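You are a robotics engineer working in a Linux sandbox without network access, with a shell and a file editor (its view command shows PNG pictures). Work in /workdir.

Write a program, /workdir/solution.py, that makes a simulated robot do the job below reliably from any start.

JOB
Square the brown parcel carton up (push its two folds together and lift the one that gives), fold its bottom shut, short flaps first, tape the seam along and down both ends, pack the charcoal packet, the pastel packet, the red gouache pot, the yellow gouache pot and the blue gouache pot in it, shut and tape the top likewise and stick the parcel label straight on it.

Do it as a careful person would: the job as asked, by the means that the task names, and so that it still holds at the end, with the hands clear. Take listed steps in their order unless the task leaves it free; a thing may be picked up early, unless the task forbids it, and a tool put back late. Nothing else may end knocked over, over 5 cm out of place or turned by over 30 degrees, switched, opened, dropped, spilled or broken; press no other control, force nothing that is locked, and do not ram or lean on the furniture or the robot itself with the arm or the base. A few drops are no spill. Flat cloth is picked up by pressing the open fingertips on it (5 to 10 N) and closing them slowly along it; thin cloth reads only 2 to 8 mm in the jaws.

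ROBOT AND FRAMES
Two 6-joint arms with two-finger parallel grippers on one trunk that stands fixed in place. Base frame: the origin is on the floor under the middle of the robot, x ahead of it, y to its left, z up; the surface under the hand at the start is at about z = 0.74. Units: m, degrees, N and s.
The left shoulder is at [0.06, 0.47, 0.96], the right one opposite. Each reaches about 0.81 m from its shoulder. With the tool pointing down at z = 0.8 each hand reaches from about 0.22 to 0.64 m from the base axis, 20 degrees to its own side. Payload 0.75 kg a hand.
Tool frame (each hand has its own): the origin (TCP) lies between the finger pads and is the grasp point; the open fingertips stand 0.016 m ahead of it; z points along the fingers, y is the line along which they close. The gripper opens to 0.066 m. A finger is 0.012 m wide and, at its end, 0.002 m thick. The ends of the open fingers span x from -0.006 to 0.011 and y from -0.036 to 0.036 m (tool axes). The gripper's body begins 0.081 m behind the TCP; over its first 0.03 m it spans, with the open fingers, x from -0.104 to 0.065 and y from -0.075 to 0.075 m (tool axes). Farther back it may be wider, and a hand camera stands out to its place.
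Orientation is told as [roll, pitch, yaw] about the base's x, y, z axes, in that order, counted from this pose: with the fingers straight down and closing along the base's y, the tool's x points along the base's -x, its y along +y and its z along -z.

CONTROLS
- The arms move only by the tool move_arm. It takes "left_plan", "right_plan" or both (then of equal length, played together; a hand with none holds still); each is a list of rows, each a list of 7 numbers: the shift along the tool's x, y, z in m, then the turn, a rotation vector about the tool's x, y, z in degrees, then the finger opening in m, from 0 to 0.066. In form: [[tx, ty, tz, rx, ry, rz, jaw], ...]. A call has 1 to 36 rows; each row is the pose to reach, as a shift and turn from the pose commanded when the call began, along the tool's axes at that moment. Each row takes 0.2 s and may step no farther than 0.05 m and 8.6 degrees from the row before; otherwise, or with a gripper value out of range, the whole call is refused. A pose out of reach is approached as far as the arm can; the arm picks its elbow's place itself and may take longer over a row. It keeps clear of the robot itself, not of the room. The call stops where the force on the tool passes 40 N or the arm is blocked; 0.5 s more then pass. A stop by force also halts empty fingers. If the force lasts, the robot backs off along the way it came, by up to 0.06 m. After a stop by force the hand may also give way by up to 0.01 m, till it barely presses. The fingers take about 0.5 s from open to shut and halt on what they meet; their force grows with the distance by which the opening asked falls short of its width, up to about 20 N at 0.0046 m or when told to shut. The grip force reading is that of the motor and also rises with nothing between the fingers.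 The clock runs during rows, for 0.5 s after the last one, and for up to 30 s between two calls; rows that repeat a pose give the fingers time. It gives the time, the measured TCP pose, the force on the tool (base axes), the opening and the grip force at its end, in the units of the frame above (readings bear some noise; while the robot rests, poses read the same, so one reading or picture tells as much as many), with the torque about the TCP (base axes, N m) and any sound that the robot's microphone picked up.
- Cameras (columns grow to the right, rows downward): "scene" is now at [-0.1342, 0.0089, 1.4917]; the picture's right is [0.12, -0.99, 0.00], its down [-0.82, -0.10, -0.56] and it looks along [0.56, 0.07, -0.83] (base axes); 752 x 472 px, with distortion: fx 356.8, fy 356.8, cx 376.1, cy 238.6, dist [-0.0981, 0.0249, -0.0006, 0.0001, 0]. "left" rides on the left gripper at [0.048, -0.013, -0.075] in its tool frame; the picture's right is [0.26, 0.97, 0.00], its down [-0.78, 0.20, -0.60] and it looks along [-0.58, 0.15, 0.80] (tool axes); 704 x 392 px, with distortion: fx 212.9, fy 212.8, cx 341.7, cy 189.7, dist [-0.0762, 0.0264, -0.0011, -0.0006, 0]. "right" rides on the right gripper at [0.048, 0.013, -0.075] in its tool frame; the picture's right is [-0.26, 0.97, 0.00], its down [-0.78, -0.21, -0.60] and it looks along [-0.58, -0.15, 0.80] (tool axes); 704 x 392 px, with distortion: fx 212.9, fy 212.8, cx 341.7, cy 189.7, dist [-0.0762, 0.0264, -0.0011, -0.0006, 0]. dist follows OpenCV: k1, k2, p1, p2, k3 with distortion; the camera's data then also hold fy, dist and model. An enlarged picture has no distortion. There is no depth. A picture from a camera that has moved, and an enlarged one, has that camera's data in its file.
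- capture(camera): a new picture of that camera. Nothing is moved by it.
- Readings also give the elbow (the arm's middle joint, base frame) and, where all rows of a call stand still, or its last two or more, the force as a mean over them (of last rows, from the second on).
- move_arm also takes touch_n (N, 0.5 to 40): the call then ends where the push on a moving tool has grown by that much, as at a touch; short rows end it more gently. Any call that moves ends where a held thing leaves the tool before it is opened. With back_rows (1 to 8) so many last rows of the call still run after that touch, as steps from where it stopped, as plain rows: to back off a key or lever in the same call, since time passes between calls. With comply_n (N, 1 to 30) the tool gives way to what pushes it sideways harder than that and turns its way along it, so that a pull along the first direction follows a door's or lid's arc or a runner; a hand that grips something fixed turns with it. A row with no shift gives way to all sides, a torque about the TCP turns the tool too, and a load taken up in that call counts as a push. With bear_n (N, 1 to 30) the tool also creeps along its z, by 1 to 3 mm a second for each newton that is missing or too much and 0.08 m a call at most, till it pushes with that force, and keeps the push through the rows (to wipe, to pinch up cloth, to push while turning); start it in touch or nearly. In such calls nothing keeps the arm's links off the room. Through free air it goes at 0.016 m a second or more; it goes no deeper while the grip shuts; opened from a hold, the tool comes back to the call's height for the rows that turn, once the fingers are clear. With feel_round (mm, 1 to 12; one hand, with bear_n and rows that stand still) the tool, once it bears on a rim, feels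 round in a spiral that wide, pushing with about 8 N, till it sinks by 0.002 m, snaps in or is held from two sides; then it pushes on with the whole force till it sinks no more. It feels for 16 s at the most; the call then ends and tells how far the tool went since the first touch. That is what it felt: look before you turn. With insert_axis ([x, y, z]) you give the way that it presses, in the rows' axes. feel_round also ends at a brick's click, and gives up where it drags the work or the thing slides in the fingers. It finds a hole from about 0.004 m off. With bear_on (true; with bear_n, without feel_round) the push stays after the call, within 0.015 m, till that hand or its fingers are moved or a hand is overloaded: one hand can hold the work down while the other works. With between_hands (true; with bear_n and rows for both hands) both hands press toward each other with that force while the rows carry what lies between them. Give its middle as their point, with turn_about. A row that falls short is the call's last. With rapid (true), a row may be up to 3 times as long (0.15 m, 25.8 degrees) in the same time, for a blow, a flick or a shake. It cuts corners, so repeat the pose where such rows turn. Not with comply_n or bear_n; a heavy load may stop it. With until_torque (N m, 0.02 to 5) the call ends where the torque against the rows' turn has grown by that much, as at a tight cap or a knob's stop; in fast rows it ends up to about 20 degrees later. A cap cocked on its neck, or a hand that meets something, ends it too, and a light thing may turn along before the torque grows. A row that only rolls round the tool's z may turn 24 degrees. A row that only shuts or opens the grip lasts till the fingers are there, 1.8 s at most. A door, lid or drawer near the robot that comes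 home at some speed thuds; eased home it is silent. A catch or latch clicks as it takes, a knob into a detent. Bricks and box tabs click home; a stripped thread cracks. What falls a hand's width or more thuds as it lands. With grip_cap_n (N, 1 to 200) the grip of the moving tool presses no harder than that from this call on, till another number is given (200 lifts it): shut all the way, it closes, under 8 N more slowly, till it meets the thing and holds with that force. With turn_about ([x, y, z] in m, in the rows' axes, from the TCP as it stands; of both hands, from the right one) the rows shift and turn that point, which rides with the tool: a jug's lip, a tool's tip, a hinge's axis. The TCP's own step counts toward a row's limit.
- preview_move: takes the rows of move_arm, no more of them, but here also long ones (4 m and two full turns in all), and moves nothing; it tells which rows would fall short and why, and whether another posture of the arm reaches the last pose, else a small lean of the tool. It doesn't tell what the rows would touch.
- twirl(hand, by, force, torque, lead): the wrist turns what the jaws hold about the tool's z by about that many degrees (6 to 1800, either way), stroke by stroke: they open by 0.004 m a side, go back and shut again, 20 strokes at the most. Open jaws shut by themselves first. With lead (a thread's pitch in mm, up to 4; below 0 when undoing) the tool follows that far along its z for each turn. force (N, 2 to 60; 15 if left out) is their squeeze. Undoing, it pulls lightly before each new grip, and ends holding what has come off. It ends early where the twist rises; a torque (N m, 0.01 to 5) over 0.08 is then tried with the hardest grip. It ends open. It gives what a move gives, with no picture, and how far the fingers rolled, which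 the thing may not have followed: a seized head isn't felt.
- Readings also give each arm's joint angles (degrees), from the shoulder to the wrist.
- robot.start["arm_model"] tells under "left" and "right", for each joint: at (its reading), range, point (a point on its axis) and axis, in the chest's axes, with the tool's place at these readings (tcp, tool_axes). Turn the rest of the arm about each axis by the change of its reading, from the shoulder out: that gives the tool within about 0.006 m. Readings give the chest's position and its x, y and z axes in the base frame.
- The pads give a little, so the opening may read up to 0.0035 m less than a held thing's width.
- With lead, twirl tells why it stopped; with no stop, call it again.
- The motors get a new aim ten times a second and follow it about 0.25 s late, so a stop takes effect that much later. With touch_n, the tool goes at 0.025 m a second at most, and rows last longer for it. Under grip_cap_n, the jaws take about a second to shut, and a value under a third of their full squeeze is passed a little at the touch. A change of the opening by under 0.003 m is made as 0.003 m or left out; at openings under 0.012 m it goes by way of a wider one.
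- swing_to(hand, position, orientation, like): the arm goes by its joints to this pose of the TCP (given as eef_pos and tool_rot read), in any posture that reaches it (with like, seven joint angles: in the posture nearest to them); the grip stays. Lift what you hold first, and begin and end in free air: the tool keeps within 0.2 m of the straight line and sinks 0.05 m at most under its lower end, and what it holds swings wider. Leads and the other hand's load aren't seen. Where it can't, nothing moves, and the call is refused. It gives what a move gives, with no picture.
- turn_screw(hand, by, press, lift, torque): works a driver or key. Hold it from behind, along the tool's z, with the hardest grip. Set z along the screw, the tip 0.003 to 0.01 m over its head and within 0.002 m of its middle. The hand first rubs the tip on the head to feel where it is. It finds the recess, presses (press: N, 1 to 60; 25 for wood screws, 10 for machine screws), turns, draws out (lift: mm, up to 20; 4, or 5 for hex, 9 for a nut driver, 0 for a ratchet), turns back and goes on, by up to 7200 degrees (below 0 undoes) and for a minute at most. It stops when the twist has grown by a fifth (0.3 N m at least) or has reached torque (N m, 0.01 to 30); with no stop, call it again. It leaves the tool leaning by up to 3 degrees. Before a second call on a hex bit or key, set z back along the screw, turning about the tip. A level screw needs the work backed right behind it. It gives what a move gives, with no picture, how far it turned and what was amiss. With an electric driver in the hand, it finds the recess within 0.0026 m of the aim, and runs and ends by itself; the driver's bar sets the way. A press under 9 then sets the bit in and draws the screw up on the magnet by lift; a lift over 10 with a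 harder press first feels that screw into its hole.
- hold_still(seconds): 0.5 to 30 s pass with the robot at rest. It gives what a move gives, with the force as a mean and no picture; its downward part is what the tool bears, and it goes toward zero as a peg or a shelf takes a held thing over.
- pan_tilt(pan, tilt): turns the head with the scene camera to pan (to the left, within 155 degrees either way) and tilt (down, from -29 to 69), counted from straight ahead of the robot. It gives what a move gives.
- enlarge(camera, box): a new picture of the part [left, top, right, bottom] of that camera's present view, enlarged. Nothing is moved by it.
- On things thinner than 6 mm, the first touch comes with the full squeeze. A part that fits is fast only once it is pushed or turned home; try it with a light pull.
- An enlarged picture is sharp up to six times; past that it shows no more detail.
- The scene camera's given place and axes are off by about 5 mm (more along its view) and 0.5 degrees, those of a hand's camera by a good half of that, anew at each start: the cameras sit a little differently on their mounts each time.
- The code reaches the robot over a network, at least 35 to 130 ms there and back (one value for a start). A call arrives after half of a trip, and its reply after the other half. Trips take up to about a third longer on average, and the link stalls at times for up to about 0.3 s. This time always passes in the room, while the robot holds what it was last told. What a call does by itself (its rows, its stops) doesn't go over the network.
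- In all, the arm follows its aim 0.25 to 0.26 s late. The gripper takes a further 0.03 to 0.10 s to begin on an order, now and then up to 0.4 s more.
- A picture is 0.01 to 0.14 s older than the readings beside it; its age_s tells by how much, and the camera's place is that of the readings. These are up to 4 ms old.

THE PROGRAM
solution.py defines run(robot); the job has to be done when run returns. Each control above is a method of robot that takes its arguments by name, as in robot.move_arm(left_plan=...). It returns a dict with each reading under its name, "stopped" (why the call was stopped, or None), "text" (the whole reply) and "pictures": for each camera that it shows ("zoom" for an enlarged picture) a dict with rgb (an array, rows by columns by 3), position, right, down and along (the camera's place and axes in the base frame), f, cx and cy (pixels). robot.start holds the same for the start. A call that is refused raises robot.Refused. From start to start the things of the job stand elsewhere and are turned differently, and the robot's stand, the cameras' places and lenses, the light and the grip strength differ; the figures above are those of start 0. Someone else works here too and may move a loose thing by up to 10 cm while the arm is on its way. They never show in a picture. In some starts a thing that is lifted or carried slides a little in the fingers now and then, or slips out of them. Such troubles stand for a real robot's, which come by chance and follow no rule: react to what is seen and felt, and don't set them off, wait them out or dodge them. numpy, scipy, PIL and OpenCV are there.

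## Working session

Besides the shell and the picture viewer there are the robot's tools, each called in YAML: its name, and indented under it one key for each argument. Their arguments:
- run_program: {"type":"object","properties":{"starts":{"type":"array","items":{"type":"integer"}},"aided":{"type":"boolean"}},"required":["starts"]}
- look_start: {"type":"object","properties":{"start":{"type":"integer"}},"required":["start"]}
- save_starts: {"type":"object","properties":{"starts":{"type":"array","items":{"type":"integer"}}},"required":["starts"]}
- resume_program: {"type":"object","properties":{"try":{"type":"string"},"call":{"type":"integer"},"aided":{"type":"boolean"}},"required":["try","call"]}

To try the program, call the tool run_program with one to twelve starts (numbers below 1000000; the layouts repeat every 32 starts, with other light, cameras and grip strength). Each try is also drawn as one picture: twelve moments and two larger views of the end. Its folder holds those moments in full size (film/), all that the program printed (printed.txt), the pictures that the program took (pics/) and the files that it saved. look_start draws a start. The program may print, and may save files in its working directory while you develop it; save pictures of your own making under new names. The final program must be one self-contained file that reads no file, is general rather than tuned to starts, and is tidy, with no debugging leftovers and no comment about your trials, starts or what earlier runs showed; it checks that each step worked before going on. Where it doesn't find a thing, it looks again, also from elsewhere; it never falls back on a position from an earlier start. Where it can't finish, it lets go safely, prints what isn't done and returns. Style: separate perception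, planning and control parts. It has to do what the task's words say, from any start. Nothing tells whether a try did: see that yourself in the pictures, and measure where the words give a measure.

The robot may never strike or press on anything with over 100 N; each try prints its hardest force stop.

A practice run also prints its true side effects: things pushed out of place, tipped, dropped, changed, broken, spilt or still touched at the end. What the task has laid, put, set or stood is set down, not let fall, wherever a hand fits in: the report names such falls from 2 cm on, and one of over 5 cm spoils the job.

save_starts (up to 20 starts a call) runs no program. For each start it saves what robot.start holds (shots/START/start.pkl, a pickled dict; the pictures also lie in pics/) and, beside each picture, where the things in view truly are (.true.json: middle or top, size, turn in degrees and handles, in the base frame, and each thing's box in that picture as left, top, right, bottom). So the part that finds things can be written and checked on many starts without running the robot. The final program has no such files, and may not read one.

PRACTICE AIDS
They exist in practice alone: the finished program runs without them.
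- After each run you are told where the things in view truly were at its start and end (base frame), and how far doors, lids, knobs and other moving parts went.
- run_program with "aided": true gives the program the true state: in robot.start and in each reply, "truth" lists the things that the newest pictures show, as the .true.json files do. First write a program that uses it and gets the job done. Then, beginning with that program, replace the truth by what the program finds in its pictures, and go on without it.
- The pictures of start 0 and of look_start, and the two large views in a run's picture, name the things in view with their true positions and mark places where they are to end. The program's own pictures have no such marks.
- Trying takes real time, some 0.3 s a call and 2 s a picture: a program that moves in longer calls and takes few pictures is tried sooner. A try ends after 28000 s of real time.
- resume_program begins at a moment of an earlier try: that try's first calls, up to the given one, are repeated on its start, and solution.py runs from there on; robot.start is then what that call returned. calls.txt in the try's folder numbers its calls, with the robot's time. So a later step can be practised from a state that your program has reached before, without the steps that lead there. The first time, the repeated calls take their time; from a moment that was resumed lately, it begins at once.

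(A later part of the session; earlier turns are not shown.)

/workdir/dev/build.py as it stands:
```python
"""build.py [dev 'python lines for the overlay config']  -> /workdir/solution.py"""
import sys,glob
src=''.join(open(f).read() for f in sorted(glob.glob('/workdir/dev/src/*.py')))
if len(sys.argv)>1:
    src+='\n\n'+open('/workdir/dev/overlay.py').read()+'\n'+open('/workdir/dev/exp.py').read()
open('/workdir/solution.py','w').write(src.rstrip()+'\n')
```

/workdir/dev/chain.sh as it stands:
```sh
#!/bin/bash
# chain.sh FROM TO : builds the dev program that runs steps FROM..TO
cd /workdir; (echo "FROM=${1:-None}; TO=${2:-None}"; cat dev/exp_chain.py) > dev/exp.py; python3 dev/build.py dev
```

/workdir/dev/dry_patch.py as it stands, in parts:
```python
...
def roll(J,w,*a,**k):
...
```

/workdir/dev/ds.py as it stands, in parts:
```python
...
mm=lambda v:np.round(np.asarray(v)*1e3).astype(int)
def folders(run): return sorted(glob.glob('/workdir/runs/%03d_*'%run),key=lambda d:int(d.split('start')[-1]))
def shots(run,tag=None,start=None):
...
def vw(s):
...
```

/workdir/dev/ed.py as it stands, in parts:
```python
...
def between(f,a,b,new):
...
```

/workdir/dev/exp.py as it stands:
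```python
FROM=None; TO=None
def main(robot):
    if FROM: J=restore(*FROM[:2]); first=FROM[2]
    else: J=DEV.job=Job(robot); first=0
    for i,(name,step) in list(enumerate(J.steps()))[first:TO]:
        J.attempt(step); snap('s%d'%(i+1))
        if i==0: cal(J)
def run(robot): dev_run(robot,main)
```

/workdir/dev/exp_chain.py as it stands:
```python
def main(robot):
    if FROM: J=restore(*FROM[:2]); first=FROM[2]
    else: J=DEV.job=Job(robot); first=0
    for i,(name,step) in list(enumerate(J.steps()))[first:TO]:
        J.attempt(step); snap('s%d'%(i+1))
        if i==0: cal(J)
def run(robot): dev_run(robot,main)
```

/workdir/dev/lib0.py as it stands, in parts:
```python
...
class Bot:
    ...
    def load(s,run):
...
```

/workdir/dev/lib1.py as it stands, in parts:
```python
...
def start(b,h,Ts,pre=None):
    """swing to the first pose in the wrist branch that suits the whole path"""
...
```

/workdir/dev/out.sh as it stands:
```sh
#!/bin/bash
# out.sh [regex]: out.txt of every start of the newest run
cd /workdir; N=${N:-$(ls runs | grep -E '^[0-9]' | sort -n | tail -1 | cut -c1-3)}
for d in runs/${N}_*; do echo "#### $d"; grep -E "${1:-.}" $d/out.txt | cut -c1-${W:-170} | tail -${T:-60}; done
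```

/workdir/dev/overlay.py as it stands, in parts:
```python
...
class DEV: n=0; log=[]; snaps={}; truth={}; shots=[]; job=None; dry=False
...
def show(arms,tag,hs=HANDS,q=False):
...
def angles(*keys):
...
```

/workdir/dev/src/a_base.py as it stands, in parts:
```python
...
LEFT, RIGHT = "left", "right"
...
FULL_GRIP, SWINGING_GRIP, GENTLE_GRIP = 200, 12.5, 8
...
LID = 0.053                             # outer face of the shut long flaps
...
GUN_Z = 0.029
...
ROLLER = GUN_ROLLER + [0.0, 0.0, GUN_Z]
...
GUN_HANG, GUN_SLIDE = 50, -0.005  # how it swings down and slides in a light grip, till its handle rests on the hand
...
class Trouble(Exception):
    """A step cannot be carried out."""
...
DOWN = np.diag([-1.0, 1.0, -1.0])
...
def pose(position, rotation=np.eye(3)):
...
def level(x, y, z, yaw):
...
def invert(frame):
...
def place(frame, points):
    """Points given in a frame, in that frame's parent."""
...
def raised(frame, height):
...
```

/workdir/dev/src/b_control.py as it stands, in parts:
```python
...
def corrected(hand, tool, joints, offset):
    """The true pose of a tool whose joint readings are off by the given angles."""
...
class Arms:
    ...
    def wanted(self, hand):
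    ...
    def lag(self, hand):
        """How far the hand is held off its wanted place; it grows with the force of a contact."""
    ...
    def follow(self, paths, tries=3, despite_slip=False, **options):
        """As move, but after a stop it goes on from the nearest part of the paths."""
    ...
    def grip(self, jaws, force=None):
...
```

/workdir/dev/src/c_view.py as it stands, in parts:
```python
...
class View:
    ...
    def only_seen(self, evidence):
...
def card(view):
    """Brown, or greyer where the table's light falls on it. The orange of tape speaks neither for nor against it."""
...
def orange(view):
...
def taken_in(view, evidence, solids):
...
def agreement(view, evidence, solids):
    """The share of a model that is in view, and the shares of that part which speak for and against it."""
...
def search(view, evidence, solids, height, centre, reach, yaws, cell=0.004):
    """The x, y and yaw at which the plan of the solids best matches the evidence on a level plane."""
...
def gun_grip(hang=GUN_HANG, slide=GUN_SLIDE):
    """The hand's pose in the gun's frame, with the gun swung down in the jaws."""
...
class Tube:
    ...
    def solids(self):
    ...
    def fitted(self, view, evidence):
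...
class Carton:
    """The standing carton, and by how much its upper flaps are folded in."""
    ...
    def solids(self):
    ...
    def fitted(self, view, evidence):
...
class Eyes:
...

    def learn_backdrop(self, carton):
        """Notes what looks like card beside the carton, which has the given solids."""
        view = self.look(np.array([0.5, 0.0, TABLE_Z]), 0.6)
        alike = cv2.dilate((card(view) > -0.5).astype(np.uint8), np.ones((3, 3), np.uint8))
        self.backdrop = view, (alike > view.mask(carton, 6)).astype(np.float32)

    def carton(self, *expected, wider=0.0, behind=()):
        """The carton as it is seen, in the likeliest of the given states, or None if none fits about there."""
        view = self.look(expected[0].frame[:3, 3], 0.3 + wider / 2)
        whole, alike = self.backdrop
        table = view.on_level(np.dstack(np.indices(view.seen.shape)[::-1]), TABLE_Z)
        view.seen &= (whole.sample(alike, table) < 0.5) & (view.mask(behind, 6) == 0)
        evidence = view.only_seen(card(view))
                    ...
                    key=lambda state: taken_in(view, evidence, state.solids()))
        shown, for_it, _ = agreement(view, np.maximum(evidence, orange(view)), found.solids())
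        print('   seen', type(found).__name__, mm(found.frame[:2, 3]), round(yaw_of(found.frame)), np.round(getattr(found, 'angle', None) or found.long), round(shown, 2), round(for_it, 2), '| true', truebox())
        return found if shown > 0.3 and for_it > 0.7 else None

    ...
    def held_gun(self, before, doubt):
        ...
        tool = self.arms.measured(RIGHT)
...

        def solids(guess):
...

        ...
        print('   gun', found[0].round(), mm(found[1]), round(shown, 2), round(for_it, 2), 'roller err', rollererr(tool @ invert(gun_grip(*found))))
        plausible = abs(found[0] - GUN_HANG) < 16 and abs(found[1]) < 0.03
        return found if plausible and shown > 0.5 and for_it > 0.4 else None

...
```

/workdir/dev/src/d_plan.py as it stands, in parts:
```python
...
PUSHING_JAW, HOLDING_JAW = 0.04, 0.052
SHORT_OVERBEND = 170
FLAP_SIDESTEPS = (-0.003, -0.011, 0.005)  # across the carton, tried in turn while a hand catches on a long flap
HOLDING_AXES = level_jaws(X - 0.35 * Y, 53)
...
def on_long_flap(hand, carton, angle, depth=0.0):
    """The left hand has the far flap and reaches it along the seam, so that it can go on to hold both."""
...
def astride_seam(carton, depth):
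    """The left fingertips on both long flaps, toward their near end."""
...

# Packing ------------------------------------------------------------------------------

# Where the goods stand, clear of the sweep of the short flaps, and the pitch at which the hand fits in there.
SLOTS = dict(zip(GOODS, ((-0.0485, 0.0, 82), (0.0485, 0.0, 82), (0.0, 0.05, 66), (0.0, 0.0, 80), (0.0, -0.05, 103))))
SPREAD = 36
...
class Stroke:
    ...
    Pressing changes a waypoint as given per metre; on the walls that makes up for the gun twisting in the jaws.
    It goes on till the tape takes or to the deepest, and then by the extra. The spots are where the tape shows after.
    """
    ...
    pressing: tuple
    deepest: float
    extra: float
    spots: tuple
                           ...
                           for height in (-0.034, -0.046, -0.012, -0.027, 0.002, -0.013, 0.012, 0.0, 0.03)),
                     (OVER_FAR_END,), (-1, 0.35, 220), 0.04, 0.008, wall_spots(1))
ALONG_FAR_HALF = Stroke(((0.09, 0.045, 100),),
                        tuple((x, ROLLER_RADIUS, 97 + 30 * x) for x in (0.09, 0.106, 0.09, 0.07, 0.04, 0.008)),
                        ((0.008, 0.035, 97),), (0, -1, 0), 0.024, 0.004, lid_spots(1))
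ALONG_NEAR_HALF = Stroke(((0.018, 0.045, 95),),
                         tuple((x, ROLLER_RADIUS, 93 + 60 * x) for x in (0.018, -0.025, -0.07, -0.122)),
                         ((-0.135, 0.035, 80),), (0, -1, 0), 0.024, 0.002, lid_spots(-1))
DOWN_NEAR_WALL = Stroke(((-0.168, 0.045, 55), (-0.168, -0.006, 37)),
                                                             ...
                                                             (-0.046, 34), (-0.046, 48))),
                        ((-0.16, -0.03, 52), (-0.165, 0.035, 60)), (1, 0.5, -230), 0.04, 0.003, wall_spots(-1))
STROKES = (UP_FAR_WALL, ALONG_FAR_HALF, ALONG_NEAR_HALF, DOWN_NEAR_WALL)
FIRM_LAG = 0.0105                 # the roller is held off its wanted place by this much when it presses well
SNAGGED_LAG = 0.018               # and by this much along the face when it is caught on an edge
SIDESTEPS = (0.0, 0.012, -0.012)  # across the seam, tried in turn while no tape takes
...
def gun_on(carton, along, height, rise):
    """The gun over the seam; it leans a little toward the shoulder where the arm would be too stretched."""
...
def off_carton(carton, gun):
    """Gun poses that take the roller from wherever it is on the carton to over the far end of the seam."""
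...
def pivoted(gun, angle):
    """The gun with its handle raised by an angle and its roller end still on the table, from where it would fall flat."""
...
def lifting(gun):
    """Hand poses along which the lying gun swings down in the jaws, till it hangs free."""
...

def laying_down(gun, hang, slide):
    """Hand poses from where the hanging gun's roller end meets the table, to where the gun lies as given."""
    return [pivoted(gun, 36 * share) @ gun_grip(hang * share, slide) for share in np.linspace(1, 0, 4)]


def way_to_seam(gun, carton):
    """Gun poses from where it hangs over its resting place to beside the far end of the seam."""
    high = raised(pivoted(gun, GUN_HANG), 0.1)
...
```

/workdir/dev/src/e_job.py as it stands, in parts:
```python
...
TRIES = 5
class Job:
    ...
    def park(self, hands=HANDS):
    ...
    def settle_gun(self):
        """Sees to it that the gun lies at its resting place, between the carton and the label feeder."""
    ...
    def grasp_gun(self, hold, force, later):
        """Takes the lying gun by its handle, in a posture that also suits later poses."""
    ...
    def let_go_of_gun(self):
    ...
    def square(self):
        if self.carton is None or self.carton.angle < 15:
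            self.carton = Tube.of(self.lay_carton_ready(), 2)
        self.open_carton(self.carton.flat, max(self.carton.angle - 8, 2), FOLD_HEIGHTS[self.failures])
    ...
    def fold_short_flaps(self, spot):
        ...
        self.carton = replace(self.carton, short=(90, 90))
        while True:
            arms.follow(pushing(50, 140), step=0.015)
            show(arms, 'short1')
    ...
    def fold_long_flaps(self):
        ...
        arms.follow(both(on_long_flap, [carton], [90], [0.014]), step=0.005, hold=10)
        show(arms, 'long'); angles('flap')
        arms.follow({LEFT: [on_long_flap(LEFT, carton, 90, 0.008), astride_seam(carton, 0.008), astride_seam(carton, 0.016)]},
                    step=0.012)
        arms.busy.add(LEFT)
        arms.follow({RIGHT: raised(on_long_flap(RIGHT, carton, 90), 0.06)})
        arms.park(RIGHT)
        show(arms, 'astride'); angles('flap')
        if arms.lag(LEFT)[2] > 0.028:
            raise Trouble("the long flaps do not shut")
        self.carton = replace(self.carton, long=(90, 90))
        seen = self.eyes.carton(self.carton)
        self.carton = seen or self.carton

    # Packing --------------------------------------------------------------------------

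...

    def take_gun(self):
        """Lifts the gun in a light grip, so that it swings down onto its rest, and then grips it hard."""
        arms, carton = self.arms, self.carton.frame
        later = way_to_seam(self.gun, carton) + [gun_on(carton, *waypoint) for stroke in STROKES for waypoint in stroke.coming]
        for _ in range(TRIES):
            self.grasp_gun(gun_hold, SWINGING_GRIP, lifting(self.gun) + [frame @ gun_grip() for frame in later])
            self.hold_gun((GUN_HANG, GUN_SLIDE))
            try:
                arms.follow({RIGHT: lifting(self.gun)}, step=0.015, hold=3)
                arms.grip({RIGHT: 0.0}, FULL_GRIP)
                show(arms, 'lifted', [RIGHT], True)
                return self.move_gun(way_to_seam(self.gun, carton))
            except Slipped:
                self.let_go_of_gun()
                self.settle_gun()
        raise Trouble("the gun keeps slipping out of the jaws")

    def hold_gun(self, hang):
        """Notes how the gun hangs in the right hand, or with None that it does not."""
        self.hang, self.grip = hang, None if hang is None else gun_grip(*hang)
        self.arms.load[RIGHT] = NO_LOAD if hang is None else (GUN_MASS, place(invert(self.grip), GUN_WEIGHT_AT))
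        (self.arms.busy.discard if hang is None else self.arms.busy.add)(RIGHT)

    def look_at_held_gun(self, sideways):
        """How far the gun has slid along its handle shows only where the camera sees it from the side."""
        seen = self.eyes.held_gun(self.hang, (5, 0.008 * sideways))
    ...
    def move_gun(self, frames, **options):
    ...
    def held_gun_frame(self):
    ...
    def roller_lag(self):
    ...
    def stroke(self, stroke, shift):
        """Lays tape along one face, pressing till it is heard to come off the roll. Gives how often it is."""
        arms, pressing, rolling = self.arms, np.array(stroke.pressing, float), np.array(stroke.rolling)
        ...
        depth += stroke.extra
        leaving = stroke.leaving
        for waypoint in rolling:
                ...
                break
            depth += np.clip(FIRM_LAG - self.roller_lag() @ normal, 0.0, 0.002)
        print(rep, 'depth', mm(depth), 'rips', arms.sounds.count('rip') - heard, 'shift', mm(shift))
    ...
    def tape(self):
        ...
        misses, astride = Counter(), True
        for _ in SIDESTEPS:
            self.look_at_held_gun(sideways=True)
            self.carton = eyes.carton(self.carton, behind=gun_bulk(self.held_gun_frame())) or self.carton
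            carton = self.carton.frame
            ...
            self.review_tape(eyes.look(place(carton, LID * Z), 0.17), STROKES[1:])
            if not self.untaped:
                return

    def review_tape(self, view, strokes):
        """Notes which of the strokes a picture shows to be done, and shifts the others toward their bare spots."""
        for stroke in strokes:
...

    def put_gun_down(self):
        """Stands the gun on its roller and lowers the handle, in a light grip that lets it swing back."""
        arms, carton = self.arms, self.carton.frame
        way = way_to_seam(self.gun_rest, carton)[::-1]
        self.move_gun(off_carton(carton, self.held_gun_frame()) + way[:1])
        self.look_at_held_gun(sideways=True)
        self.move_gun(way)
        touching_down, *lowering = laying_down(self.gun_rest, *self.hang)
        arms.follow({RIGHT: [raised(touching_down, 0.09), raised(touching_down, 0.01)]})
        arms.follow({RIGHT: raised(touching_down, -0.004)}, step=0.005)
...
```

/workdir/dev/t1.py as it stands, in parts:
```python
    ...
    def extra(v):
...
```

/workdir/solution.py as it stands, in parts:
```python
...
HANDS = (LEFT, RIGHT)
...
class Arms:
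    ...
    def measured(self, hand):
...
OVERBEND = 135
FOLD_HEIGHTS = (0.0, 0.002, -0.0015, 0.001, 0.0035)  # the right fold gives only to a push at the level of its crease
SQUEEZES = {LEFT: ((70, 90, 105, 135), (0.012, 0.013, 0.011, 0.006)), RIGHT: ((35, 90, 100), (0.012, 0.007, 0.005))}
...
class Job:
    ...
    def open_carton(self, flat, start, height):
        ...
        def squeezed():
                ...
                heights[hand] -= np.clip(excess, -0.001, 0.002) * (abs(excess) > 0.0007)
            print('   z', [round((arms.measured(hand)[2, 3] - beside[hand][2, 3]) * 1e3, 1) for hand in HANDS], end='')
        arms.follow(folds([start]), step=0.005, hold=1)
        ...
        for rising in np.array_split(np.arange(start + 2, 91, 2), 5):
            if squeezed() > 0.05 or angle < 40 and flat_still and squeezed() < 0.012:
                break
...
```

```bash
cd /workdir/dev; cat > t_wall.py <<'EOF'
from ds import *
import re,sys
for d in folders(int(sys.argv[1])):
    out=open(d+'/out.txt').read(); rows=pickle.load(open(d+'/log.pkl','rb')); idx={r[0]:i for i,r in enumerate(rows)}
    s=d.split('start')[1]
    o=[l for f in [d+'/out.txt']+sorted(glob.glob('/workdir/runs/*_start%s/out.txt'%s))[::-1] for l in open(f) if l.startswith('cal')]
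    off=np.array([float(x) for x in re.findall(r'\[([^\]]*)\]',o[0])[3].split()])
    for m in re.finditer(r'^(\d+) \d+ -?\d+ 1[23]\d > .* b (-?\d+) (-?\d+) (-?\d+) depth (\d+) rips (\d+)',out,re.M):
        n=int(m.group(1)); z=.876 if not re.search(r'== s13',out[:m.start()]) else .793
        C=level(int(m.group(2))/1e3,int(m.group(3))/1e3,z,int(m.group(4))); txt=''
        for k in range(n-9,n+1):
            rp=rows[idx[k]][3]; T={t['name']:t for t in rp.get('truth',[])}
            if 'red tape gun' not in T or 'right_eef_pos' not in rp: continue
            M=corrected(RIGHT,pose(rp['right_eef_pos'],Rotation.from_euler('xyz',rp['right_tool_rot'],degrees=True).as_matrix()@DOWN),np.delete(rp['right_joint angles'],2),off)
            t=T['red tape gun']; like=M@invert(gun_grip()); c=np.array(t['centre']); R=Rotation.align_vectors([np.array(t['handles'][0])-c,like[:3,1]],[[-.094,-.0165,0],Y],weights=[np.inf,1])[0].as_matrix()
            L=invert(C)@pose(c-GUN_Z*R[:,2],R); W=invert(C)@rows[idx[k]+1][4][RIGHT]@invert(gun_grip()); H=invert(C)@like
            r=mm(place(L,ROLLER)-LID*Z); txt+='%4d%s'%(r[2],'*' if 'rip' in (rp.get('heard') or '') else ' ')
            if k==n-4: info='y%3d rise %d lean %3d lag %2d w%.1f F%.0f'%(r[1],np.degrees(np.arctan2(-L[2,0],L[0,0])),np.degrees(np.arcsin(L[0,2])),mm(place(H,ROLLER)-place(W,ROLLER))[0],rp['right_grip_width']*1e3,rp['right_grip_force'])
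        print('%2s %3d %s'%(s,n,'B' if z>.8 else 'T'),txt,info,'d',m.group(5))
EOF
python3 t_wall.py 67
```

```text
 0 231 B  -43  -44* -47  -59  -28  -40* -16  -28*  -1   -4* y 14 rise 118 lean   1 lag 10 w23.8 F20 d 44
 0 519 T  -38  -40  -42  -52  -26  -35  -11  -22    5*   5  y -1 rise 117 lean   0 lag 12 w22.6 F20 d 29
 0 594 T  -36  -35  -40* -48  -19  -31   -8  -19    7    3  y -2 rise 117 lean   0 lag 11 w23.2 F20 d 37
 1 224 B  -44  -42  -44* -54  -24* -37  -13  -23*   4    3* y 10 rise 118 lean   0 lag 14 w22.6 F33 d 32
 1 516 T  -27  -30  -31  -46  -16  -28   -2   11   24   15  y 59 rise 118 lean  -3 lag 12 w22.3 F32 d 33
 2 181 B  -33  -39* -38  -48* -17* -28*  -7* -14   11   11* y  4 rise 119 lean   2 lag 14 w21.8 F34 d 25
 2 473 T  -38  -37  -36* -45* -15* -27    3*   2*  15    9  y -3 rise 119 lean   0 lag 19 w21.8 F33 d 27
 4 180 B  -37  -40* -42* -51  -22  -31* -11* -17    8    6* y 16 rise 119 lean   2 lag 12 w22.3 F32 d 27
 4 553 T  -40  -39* -39  -47  -18* -29    2*   2*  17   10  y -1 rise 119 lean   0 lag 15 w22.0 F33 d 29
 5 227 B  -48  -50* -50  -58  -29* -44* -15* -28    0*   3* y 14 rise 117 lean   0 lag 15 w23.2 F24 d 36
 5 522 T  -50  -49* -50  -59* -31* -41  -14* -27*   3*   9  y  5 rise 116 lean   0 lag 16 w23.5 F24 d 38
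 6 215 B  -47  -49* -48  -59  -30* -39  -15* -28*   0*   3  y  0 rise 116 lean   1 lag 14 w24.3 F20 d 41
 6 512 T  -41  -41  -41  -53  -24  -34   -9  -22    6*  10  y  1 rise 117 lean   1 lag 12 w23.4 F20 d 31
 6 594 T  -44  -45* -44  -55  -27  -38  -12  -24   14   10  y-12 rise 117 lean   2 lag 15 w24.0 F20 d 47
 6 663 T  -42  -42  -45* -56  -26* -36  -12* -24*   4   10  y -6 rise 117 lean   0 lag 13 w23.4 F20 d 37
 7 182 B  -42  -45* -42  -51  -22* -34*  -7* -18    6    2  y  4 rise 119 lean   1 lag 14 w22.1 F33 d 26
 7 497 T  -44  -45* -47  -56  -26* -38* -10  -25*   4*   2  y  8 rise 117 lean   0 lag 14 w22.5 F33 d 28
10 237 B  -52  -52* -56  -66  -31  -47  -18  -30   -5  -15  y  0 rise 116 lean   0 lag 11 w23.0 F26 d 30
10 312 B  -39  -38  -41  -52  -19  -30   -8  -19    7    8* y -3 rise 119 lean   0 lag 11 w22.1 F26 d 31
10 394 B  -42  -42  -44* -56  -22  -34   -9* -19*   9   10  y  3 rise 119 lean   1 lag 12 w22.4 F26 d 27
10 636 T  -43  -43  -45* -51  -21  -34   -5* -19*  12   10  y -1 rise 118 lean   0 lag 13 w22.4 F26 d 27
13 184 B  -41  -46* -47  -54  -22  -35*  -9  -24*   7    7  y  6 rise 119 lean   1 lag 13 w22.2 F33 d 32
13 585 T  -41  -41  -42* -53  -22  -36*  -9* -20   11   10  y  0 rise 118 lean   0 lag 16 w22.2 F34 d 27
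14 223 B  -41  -42* -45  -51  -22  -30   -9  -16    6    4* y  6 rise 119 lean   0 lag 12 w22.3 F26 d 29
14 564 T  -45  -45* -48  -54  -26* -35  -11  -22*   7*  10  y  1 rise 117 lean  -1 lag 12 w23.0 F26 d 33
```

```bash
cd /workdir; cat > /tmp/e2.py <<'EOF'
import sys; sys.path.insert(0,'/workdir/dev'); from ed import *
between(J,'    def take_gun(self):','    def hold_gun','''    def take_gun(self):
        """Lifts the gun in a light grip, so that it swings down onto its rest, and then grips it hard."""
        arms, carton = self.arms, self.carton.frame
        strokes = [gun_on(carton, *waypoint) for stroke in STROKES for waypoint in stroke.coming]
        for _ in range(TRIES):
            way = way_to_seam(self.gun, carton)
            self.grasp_gun(gun_hold, SWINGING_GRIP, lifting(self.gun) + [frame @ gun_grip() for frame in way + strokes])
            self.hold_gun((GUN_HANG, GUN_SLIDE))
            try:
                arms.follow({RIGHT: lifting(self.gun)}, step=0.015, hold=3)
                arms.grip({RIGHT: 0.0}, FULL_GRIP)
                show(arms, 'lifted', [RIGHT], True)
                self.move_gun(way_to_seam(self.gun, carton))
                self.look_at_held_gun(sideways=True)
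                if abs(self.hang[0] - GUN_HANG) < 7:
                    return
                print('  !! HANG', DEV.n, self.hang)
                self.put_gun_down()
            except Slipped:
                print('  !! SLIPPED', DEV.n)
                self.let_go_of_gun()
            self.settle_gun()
        raise Trouble("the gun keeps sliding in the jaws")

''')
between(J,'    def put_gun_down(self):','        arms.follow({RIGHT: [raised(touching_down, 0.09)','''    def put_gun_down(self):
        """Stands the gun on its roller and lowers the handle, in a light grip that lets it swing back."""
        arms, carton = self.arms, self.carton.frame
        way = [frame @ gun_grip() for frame in way_to_seam(self.gun_rest, carton)[::-1]]
        arms.follow({RIGHT: [frame @ self.grip for frame in off_carton(carton, self.held_gun_frame())] + way[:1]})
        self.look_at_held_gun(sideways=True)
        arms.follow({RIGHT: way})
        touching_down, *lowering = laying_down(self.gun_rest, *self.hang)
''')
between(P,'def laying_down(','def way_to_seam','''def laying_down(gun, hang, slide):
    """Hand poses from where the hanging gun's roller end meets the table, to where the hand took the lying gun."""
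    gun = gun @ pose((GUN_SLIDE / 2 - slide) * X)
    return [pivoted(gun, (hang - 14) * share) @ gun_grip(hang * share, slide) for share in np.linspace(1, 0, 4)]


''')
sub(C,'abs(found[0] - GUN_HANG) < 16','abs(found[0] - GUN_HANG) < 35')
sub(J,'''        for _ in SIDESTEPS:
            self.look_at_held_gun(sideways=True)
''','''        for _ in SIDESTEPS:
''')
sub(J,'''            if not self.untaped:
                return

    def review''','''            if not self.untaped:
                return
            self.look_at_held_gun(sideways=True)

    def review''')
sub(P,'(0.0, 0.05, 66), (0.0, 0.0, 80), (0.0, -0.05, 103))','(0.0, 0.052, 66), (0.0, -0.052, 103), (0.0, 0.0, 80))')
sub(P,'SHORT_OVERBEND = 170','SHORT_OVERBEND = 160')
sub(C,'''        shown, for_it, _ = agreement(view, np.maximum(evidence, orange(view)), found.solids())''','''        shown, for_it, against_it = agreement(view, evidence, found.solids())''')
sub(C,'''round(shown, 2), round(for_it, 2), '| true\'''','''round(shown, 2), round(for_it, 2), round(against_it, 2), '| true\'''')
sub(C,'return found if shown > 0.3 and for_it > 0.7 else None','return found if shown > 0.3 and for_it > 0.45 and against_it < 0.27 else None')
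between(J,'        while True:\n            depth += np.clip(0.5 * (FIRM','        leaving = stroke.leaving','''        while depth < stroke.deepest and self.roller_lag() @ normal < stroke.firm:
            depth += np.clip(0.6 * (stroke.firm - self.roller_lag() @ normal), 0.004, 0.006)
            self.roll([rolling[0] + depth * pressing], shift, step=0.005, hold=1)
''')
sub(J,'depth += np.clip(FIRM_LAG - self.roller_lag() @ normal, 0.0, 0.002)','depth = min(depth + np.clip(stroke.firm - self.roller_lag() @ normal, 0.0, 0.002), stroke.deepest + 0.004)')
sub(J,'"""Lays tape along one face, pressing till it is heard to come off the roll. Gives how often it is."""','"""Lays tape along one face. Gives how often it is heard to come off the roll."""')
sub(P,'''    deepest: float
    extra: float''','''    firm: float
    deepest: float''')
sub(P,'It goes on till the tape takes or to the deepest, and then by the extra. The spots are where the tape shows after.','It goes on till the hand lags by the firm length, or to the deepest. The spots are where the tape shows afterward.')
sub(P,'(-1, 0.35, 220), 0.04, 0.008,','(-1, 0.35, 220), 0.0145, 0.044,')
sub(P,'(0, -1, 0), 0.024, 0.004,','(0, -1, 0), 0.011, 0.024,')
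sub(P,'(0, -1, 0), 0.024, 0.002,','(0, -1, 0), 0.011, 0.024,')
sub(P,'(1, 0.5, -230), 0.04, 0.003,','(1, 0.5, -230), 0.011, 0.04,')
between(P,'FIRM_LAG = ','SIDESTEPS = ','SNAGGED_LAG = 0.018               # the roller lags by this much along a face when it is caught on an edge\n')
EOF
python3 /tmp/e2.py; cd dev; cat > t_astr.py <<'EOF'
from ds import *
import re
for d in folders(67):
    st=int(d.split('start')[1]); out=open(d+'/out.txt').read(); S=shots(67,None,st)
    wide=[s for s in S if s['tag']=='learn_backdrop' or s['tag']=='lay_carton_ready']
    for m in re.finditer(r'\[(\d+)\] astride.*\n   T (.*)\n   seen Carton \[ *(-?\d+) +(-?\d+)\] (-?\d+)',out):
        s=[s for s in S if s['n']>int(m.group(1))][0]; v=vw(s); z=.876 if '== s13' not in out[:m.start()] else .793
        e=v.only_seen(card(v)); c=Carton(level(int(m.group(3))/1e3,int(m.group(4))/1e3,z,int(m.group(5))),(90,90),(90,90))
        F=[replace(c,long=l).fitted(v,e) for l in((90,90),(50,90),(90,50))]; sc=[taken_in(v,e,f.solids()) for f in F]
        print(st,m.group(1),[(np.round(f.long).astype(int).tolist(),int(x-sc[0])) for f,x in zip(F,sc)][1:],int(sc[0]),m.group(2)[:30])
EOF
timeout 550 python3 t_astr.py
```

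```text
0 193 [([49, 90], 611), ([90, 57], -206)] 26774 bb=90 bt=0 fb=90 lb=95 lt=0 rb
0 489 [([60, 90], -653), ([90, 56], -189)] 21001 bb=90 bt=90 ft=90 lb=89 lt=90 
1 181 [([51, 90], -479), ([90, 55], -466)] 28812 bb=90 bt=-2 fb=90 lb=95 lt=0 r
1 486 [([98, 90], -8), ([90, 51], -397)] 22101 bb=90 bt=90 ft=90 lb=89 lt=90 
2 153 [([29, 90], -222), ([90, 60], -149)] 28053 bb=90 bt=0 fb=90 lb=95 lt=0 rb
2 444 [([93, 90], -23), ([90, 51], -451)] 21585 bb=90 bt=90 ft=90 lb=89 lt=90 
4 151 [([52, 90], 212), ([90, 49], -461)] 22235 bb=90 fb=90 ft=2 lb=95 lt=0 rb
4 524 [([99, 90], -36), ([90, 50], -454)] 18241 bb=90 bt=90 ft=90 lb=89 lt=90 
5 194 [([32, 90], -575), ([90, 52], -516)] 28059 bb=90 bt=-1 fb=90 lb=95 lt=0 r
5 489 [([91, 90], -16), ([90, 61], -366)] 20969 bb=90 bt=90 ft=90 lb=89 lt=90 
6 181 [([89, 90], -12), ([90, 54], 371)] 30597 bb=90 bt=-1 fb=90 lb=95 lt=0 r
6 482 [([89, 90], 8), ([90, 19], 45)] 23658 bb=90 bt=90 ft=90 lb=89 lt=90 
6 631 [([92, 90], -50), ([90, 30], -41)] 20175 bt=90 fb=90 ft=90 lb=89 lt=90 
7 153 [([85, 90], 70), ([90, 50], 512)] 28950 bb=90 bt=-2 fb=83 lb=95 lt=0 r
7 467 [([95, 90], -7), ([90, 49], -405)] 21856 bb=90 bt=90 ft=90 lb=89 lt=90 
10 151 [([58, 90], -102), ([90, 59], -145)] 29289 bb=90 bt=-3 fb=82 lb=95 lt=0 r
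10 206 [([49, 90], 67), ([90, 51], -229)] 28604 bb=89 bt=-1 fb=90 lb=95 lt=0 r
10 364 [([62, 90], -462), ([90, 60], -235)] 24794 bb=90 bt=-5 fb=90 lb=95 lt=0 r
10 607 [([95, 90], -80), ([90, 49], -323)] 23013 bt=90 fb=90 ft=89 lb=89 lt=92 
13 154 [([52, 90], 869), ([90, 49], 322)] 29090 bb=90 bt=-2 fb=51 lb=95 lt=0 r
13 291 [([59, 90], -211), ([90, 52], 385)] 28297 bb=90 bt=-1 fb=90 lb=95 lt=0 r
13 556 [([92, 90], -1), ([90, 50], -452)] 21992 bb=90 bt=90 ft=89 lb=89 lt=92 
14 193 [([38, 90], 1019), ([90, 54], 458)] 28666 bb=89 bt=-1 fb=90 lb=95 lt=0 r
14 533 [([88, 90], 8), ([90, 29], -1)] 22073 bt=90 fb=90 ft=89 lb=89 lt=90 
```

```bash
cd /workdir; cat > /tmp/e3.py <<'EOF'
import sys; sys.path.insert(0,'/workdir/dev'); from ed import *
between(J,"        show(arms, 'long'); angles('flap')","    # Packing ---",'''        show(arms, 'long'); angles('flap')
        shut = replace(self.carton, long=(90, 90))
        self.carton = self.eyes.carton(shut) or shut
        carton = self.carton.frame
        arms.follow({LEFT: [on_long_flap(LEFT, carton, 90, 0.008), astride_seam(carton, 0.008), astride_seam(carton, 0.016)]},
                    step=0.012)
        arms.busy.add(LEFT)
        arms.follow({RIGHT: raised(arms.wanted(RIGHT), 0.075)})
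        arms.park(RIGHT)
        show(arms, 'astride'); angles('flap')
        if arms.lag(LEFT)[2] > 0.028:
            raise Trouble("the long flaps do not shut")

''')
EOF
python3 /tmp/e3.py; dev/chain.sh; python3 dev/dry.py '!|TROUBLE|Error|ERROR' | grep -v "float64\|q3min 49" | tail; N=067 W=150 dev/out.sh '^   z|th[0-9]|pre\]|pre l|TROUBLE.*open' | sed -n '/start0/,/start10/p' | cut -c1-210 | head -30
```

```text
   ! right glides 18 mm from carton in take_gun:2104 self.move_gun(way_to_seam(self.gun, carton))
  !! SNAG 148 [ 0  0 19]
   ! right glides 16 mm from carton in tape:2186 self.move_gun(off_carton(carton, self.held_gun_frame()) + [b
   ! right over deck z 0.840 in put_gun_down:2229 arms.follow({RIGHT: lowering}, step=0.012)
   ! right over deck z 0.840 in grip:467 self.move({}, jaws=jaws, hold=3 if force is None else 7, **o
   ! right over deck z 0.840 in let_go_of_gun:1799 self.arms.follow({RIGHT: raised(self.arms.wanted(RIGHT), np.
   ! left glides 19 mm from carton in go_to_carton:1723 self.reach(paths)
   ! right glides 19 mm from carton in go_to_carton:1723 self.reach(paths)
  !! SNAG 403 [ 0  0 19]
 t 1168
#### runs/067_start0
   z [np.float64(-1.6), np.float64(0.1)]   z [np.float64(-0.5), np.float64(1.5)]   z [np.float64(0.9), np.float64(0.1)]   z [np.float64(0.3), np.float
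[87] th20 l p[485 233 761] e[ 5 11 -1] w66 | r p[ 476 -152  817] e[  6 -17  -8] w66
[88] th38 l p[485 228 769] e[5 5 5] w66 | r p[ 478 -130  868] e[  7 -14  -6] w66
[89] th56 l p[488 241 773] e[ 8 14  6] w66 | r p[ 488 -108  912] e[ 16 -22  -1] w66
[90] th74 l p[494 251 776] e[14 20  6] w66 | r p[518 -92 943] e[ 45 -51   7] w66
  !! TROUBLE 95 the carton does not stay open
   z [np.float64(-0.5), np.float64(1.9)]   z [np.float64(0.1), np.float64(-1.1)]   z [np.float64(0.5), np.float64(-0.9)]   z [np.float64(0.8), np.floa
[128] th20 l p[492 236 759] e[ 4 13 -2] w66 | r p[ 483 -149  819] e[  9 -15  -8] w66
[129] th38 l p[491 238 758] e[ 4 13 -5] w66 | r p[ 483 -125  876] e[  8 -11   0] w66
[130] th56 l p[490 239 761] e[ 2 10 -5] w66 | r p[484 -90 921] e[ 7 -7  6] w66
[131] th74 l p[490 238 768] e[ 2  5 -1] w66 | r p[483 -42 945] e[ 5 -3  8] w66
[132] th90 l p[490 238 771] e[2 3 0] w66 | r p[484   6 951] e[ 3 -1  6] w66
#### runs/067_start1
   z [np.float64(-0.1), np.float64(2.6)]   z [np.float64(0.5), np.float64(-0.4)]   z [np.float64(0.3), np.float64(-0.3)]   z [np.float64(-0.1), np.flo
[88] th20 l p[482 239 759] e[ 3 11 -2] w66 | r p[ 495 -145  820] e[  8 -15  -7] w66
[89] th38 l p[483 240 759] e[ 3 11 -6] w66 | r p[ 492 -122  876] e[  6 -12   0] w66
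[90] th56 l p[481 242 763] e[ 1  9 -4] w66 | r p[493 -85 922] e[ 7 -6  7] w66
[91] th74 l p[481 242 768] e[ 2  5 -2] w66 | r p[490 -38 945] e[ 4 -4  8] w66
[92] th90 l p[480 241 770] e[ 0  2 -2] w66 | r p[487  10 950] e[ 2 -1  7] w66
  !! TROUBLE 99 the carton does not stay open
   z [np.float64(0.4), np.float64(1.2)]   z [np.float64(1.5), np.float64(-2.0)]   z [np.float64(0.7), np.float64(-0.1)]   z [np.float64(0.7), np.float
[116] th43 l p[478 185 762] e[-1  0 -2] w66 | r p[ 490 -148  889] e[-1  0 -2] w66
[117] th55 l p[478 188 765] e[ 0  0 -1] w66 | r p[ 489 -128  914] e[ 0 -2 -3] w66
[118] th67 l p[479 191 768] e[0 1 0] w66 | r p[ 488 -100  934] e[-1 -1  0] w66
[119] th79 l p[479 194 769] e[1 2 0] w66 | r p[488 -67 944] e[-1 -1  0] w66
[120] th89 l p[480 196 770] e[ 1  2 -1] w66 | r p[488 -40 949] e[ 1 -2  1] w66
#### runs/067_start10
```

```bash
cd /workdir; for s in 0 1 5 6 14 2; do echo "## $s"; sed -n '/== s2/,/== s3/p' runs/067_start$s/out.txt | grep -v "^flat" | sed 's/np.float64//g' | awk '/^   z/{next} /\] (pre|th[0-9]*|over) /{printf "%s %s %s|", $1,$2, gensub(/.*e\[([^]]*)\].*e\[([^]]*)\].*/,"(\\1)(\\2)",1); next} /^   T/{printf "%s  ", gensub(/.*lw=([0-9]*).*/,"W\\1",1); next} {print ""; print substr($0,1,100)}' | tr -s ' ' | cut -c1-520; done
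```

```text
## 0

== s2 @54 t=98.9

 seen Tube [472 23] -92 2.0 1.0 0.98 | true in [431 105 828] y-93.0
W2 [87] th20 ( 5 11 -1)( 6 -17 -8)|W2 [88] th38 (5 5 5)( 7 -14 -6)|W2 [89] th56 ( 8 14 6)( 16 -22 -1)|W2 [90] th74 (14 20 6)( 45 -51 7)|W2 W2 
 seen Tube [473 59] -91 2.0 1.0 0.98 | true in [430 140 828] y-92.0

 !! TROUBLE 95 the carton does not stay open

 seen Tube [478 24] -93 2.0 1.0 0.98 | true in [438 107 828] y-93.0
W2 [128] th20 ( 4 13 -2)( 9 -15 -8)|W2 [129] th38 ( 4 13 -5)( 8 -11 0)|W35 [130] th56 ( 2 10 -5)( 7 -7 6)|W58 [131] th74 ( 2 5 -1)( 5 -3 8)|W79 [132] th90 (2 3 0)( 3 -1 6)|W97 [133] over ( 3 6 -4)( 4 -3 1)|W135 W74 
 seen Tube [481 92] -92 73.0 1.0 0.98 | true in [438 111 828] y-93.0

== s3 @139 t=273.0
## 1

== s2 @54 t=100.2

 seen Tube [481 29] -90 2.0 1.0 0.98 | true in [438 111 828] y-90.0
W2 [88] th20 ( 3 11 -2)( 8 -15 -7)|W3 [89] th38 ( 3 11 -6)( 6 -12 0)|W36 [90] th56 ( 1 9 -4)( 7 -6 7)|W58 [91] th74 ( 2 5 -2)( 4 -4 8)|W79 [92] th90 ( 0 2 -2)( 2 -1 7)|W97 
 [93] heard thud
[93] over (-1 0 -1)(-1 0 3)|W38 W38 
 seen Tube [483 1] -89 39.0 0.96 0.98 | true in [439 64 828] y-89.0

 !! TROUBLE 99 the carton does not stay open

 seen Tube [483 1] -89 39.0 0.96 0.98 | true in [439 64 828] y-89.0
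W38 [116] th43 (-1 0 -2)(-1 0 -2)|W49 [117] th55 ( 0 0 -1)( 0 -2 -3)|W57 [118] th67 (0 1 0)(-1 -1 0)|W68 [119] th79 (1 2 0)(-1 -1 0)|W80 [120] th89 ( 1 2 -1)( 1 -2 1)|W91 [121] over ( 1 6 -3)( 5 -6 -2)|W135 W80 
 seen Tube [486 7] -87 81.0 0.97 0.99 | true [488 4 827] y-87

== s3 @127 t=282.9
## 5

== s2 @54 t=102.3

 seen Tube [479 28] -91 2.0 1.0 0.98 | true in [432 114 828] y-91.0
W2 [88] th20 (3 5 2)( 6 -12 -6)|W2 [89] th38 (5 4 5)( 5 -13 -6)|W2 [90] th56 ( 8 12 6)( 18 -22 1)|W2 [91] th74 (13 16 7)( 42 -50 4)|W2 W2 
 seen Tube [481 67] -91 2.0 1.0 0.98 | true in [432 152 828] y-91.0

 !! TROUBLE 96 the carton does not stay open

 seen Tube [487 29] -90 2.0 1.0 0.98 | true in [437 115 828] y-90.0
W2 [129] th20 ( 3 12 -2)( 9 -16 -8)|W9 [130] th38 ( 2 11 -6)( 7 -13 0)|W36 [131] th56 ( 2 8 -3)( 7 -7 6)|W59 [132] th74 ( 1 4 -1)( 4 -4 6)|W80 [133] th90 (1 1 0)( 3 -3 4)|W97 [134] over ( 2 5 -3)( 4 -4 -1)|W135 W77 
 seen Tube [487 101] -89 77.0 1.0 0.98 | true in [437 118 828] y-89.0

== s3 @140 t=282.9
## 6

== s2 @54 t=101.0

 seen Tube [477 20] -88 2.0 1.0 0.98 | true in [433 96 828] y-89.0
W2 [88] th20 ( 3 10 -1)( 6 -14 -6)|W15 [89] th38 ( 4 11 -5)( 7 -13 0)|W36 [90] th56 ( 2 9 -6)( 7 -8 6)|W57 [91] th74 ( 2 5 -1)( 5 -4 8)|W80 [92] th90 (1 2 0)( 3 -2 6)|W97 [93] over ( 0 1 -4)( 1 -1 7)|W89 W50 
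 seen Tube [480 -18] -87 51.0 0.86 0.97 | true in [437 26 828] y-88.0

 !! TROUBLE 99 the carton does not stay open

 seen Tube [480 -18] -87 51.0 0.86 0.97 | true [484 -26 810] y-88
W49 [116] th53 ( 0 1 -3)(-1 -1 -2)|W59 [117] th63 ( 2 0 -2)(-1 -1 -2)|W69 [118] th73 (1 0 0)(-1 -1 0)|W78 [119] th81 (2 1 2)( 0 -2 0)|W85 [120] th89 (1 1 0)( 1 -2 1)|W95 [121] over ( 3 6 -7)( 4 -6 -1)|W135 W83 
 seen Tube [486 -48] -90 84.0 0.8 0.97 | true in [445 -46 828] y-90.0

== s3 @127 t=285.5
## 14

== s2 @54 t=103.3

 seen Tube [473 20] -91 2.0 1.0 0.98 | true in [432 105 828] y-90.0
W2 [87] th20 (4 8 2)( 8 -16 -7)|W2 [88] th38 (5 6 4)( 6 -15 -7)|W2 [89] th56 ( 8 14 5)( 19 -26 3)|W2 [90] th74 (12 16 6)( 46 -54 5)|W2 W2 
 seen Tube [473 57] -91 2.0 1.0 0.99 | true in [432 141 828] y-90.0

 !! TROUBLE 95 the carton does not stay open

 seen Tube [479 25] -90 2.0 1.0 0.98 | true in [436 109 828] y-89.0
W2 [128] th20 ( 4 11 -2)( 7 -15 -7)|W8 [129] th38 ( 4 11 -5)( 5 -13 -3)|W35 [130] th56 ( 3 8 -5)( 6 -5 8)|W59 [131] th74 ( 1 5 -1)( 5 -4 7)|W79 [132] th90 ( 1 3 -1)( 3 -2 5)|W97 [133] over ( 1 4 -6)( 4 -4 0)|W135 W77 
 seen Tube [481 96] -90 76.0 0.98 0.99 | true in [438 114 828] y-89.0

== s3 @139 t=283.8
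## 2

== s2 @54 t=105.8

 seen Tube [482 22] -91 3.0 1.0 0.98 | true in [435 99 828] y-91.0
W2 [88] th20 ( 3 11 -2)( 6 -17 -6)|W2 [89] th38 ( 6 21 -5)( 11 -23 -7)|W2 [90] th56 ( 4 10 -5)( 7 -6 8)|W58 [91] th74 ( 4 6 -2)( 5 -4 9)|W79 [92] th90 ( 2 2 -1)( 2 -1 8)|W98 [93] over ( 3 9 -6)( 7 -7 0)|W135 W87 
 seen Tube [482 5] -91 87.0 0.98 0.98 | true [479 -3 829] y-91

== s3 @99 t=213.6
```

```bash
cd /workdir; cat > /tmp/e4.py <<'EOF'
import sys; sys.path.insert(0,'/workdir/dev'); from ed import *
sub(P,'FOLD_HEIGHTS = (0.0, 0.002, -0.0015, 0.001, 0.0035)','FOLD_HEIGHTS = (0.001, 0.0025, -0.001, 0.0, 0.004)')
sub(J,'if squeezed() > 0.05 or angle < 40','if squeezed() > (0.05 if angle < 50 else 0.03) or angle < 40')
sub(J,"[round((arms.measured(hand)[2, 3] - beside[hand][2, 3]) * 1e3, 1) for hand in HANDS], end='')","[float(round((arms.measured(hand)[2, 3] - beside[hand][2, 3]) * 1e3, 1)) for hand in HANDS], end='')")
EOF
python3 /tmp/e4.py; cat > dev/build.py <<'EOF'
"""build.py [dev] -> /workdir/solution.py ; without 'dev' the development lines are left out"""
import sys,glob,re
src=''.join(open(f).read() for f in sorted(glob.glob('/workdir/dev/src/*.py')))
if len(sys.argv)>1:
    src+='\n\n'+open('/workdir/dev/overlay.py').read()+'\n'+open('/workdir/dev/exp.py').read()
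else:
    dev=re.compile(r'^\s*((show|angles|pic|inhand|keep|snap)\(|print\((?!f?")|if waypoint\[1\] < 0.02: rep =)')
    src=''.join(l for l in src.splitlines(True) if not dev.match(l))
open('/workdir/solution.py','w').write(src.rstrip()+'\n')
EOF
python3 dev/build.py; python3 -m pyflakes solution.py 2>&1 | head; python3 -c "import ast;ast.parse(open('solution.py').read())"; grep -n "print(\|DEV\|mm(" solution.py; wc solution.py; dev/chain.sh; python3 dev/dry.py 'TROUBLE|Error|ERROR|s17'
```

```text
python3.13: No module named pyflakes
2268:            print(f"Stopped because {trouble}. Not done: {', '.join(name for name, _ in steps[index:])}.")
2270:    print("The parcel is packed, taped and labelled.")
  2270  12198 107488 solution.py
== s17 @534 t=0.0
 t 1168
```

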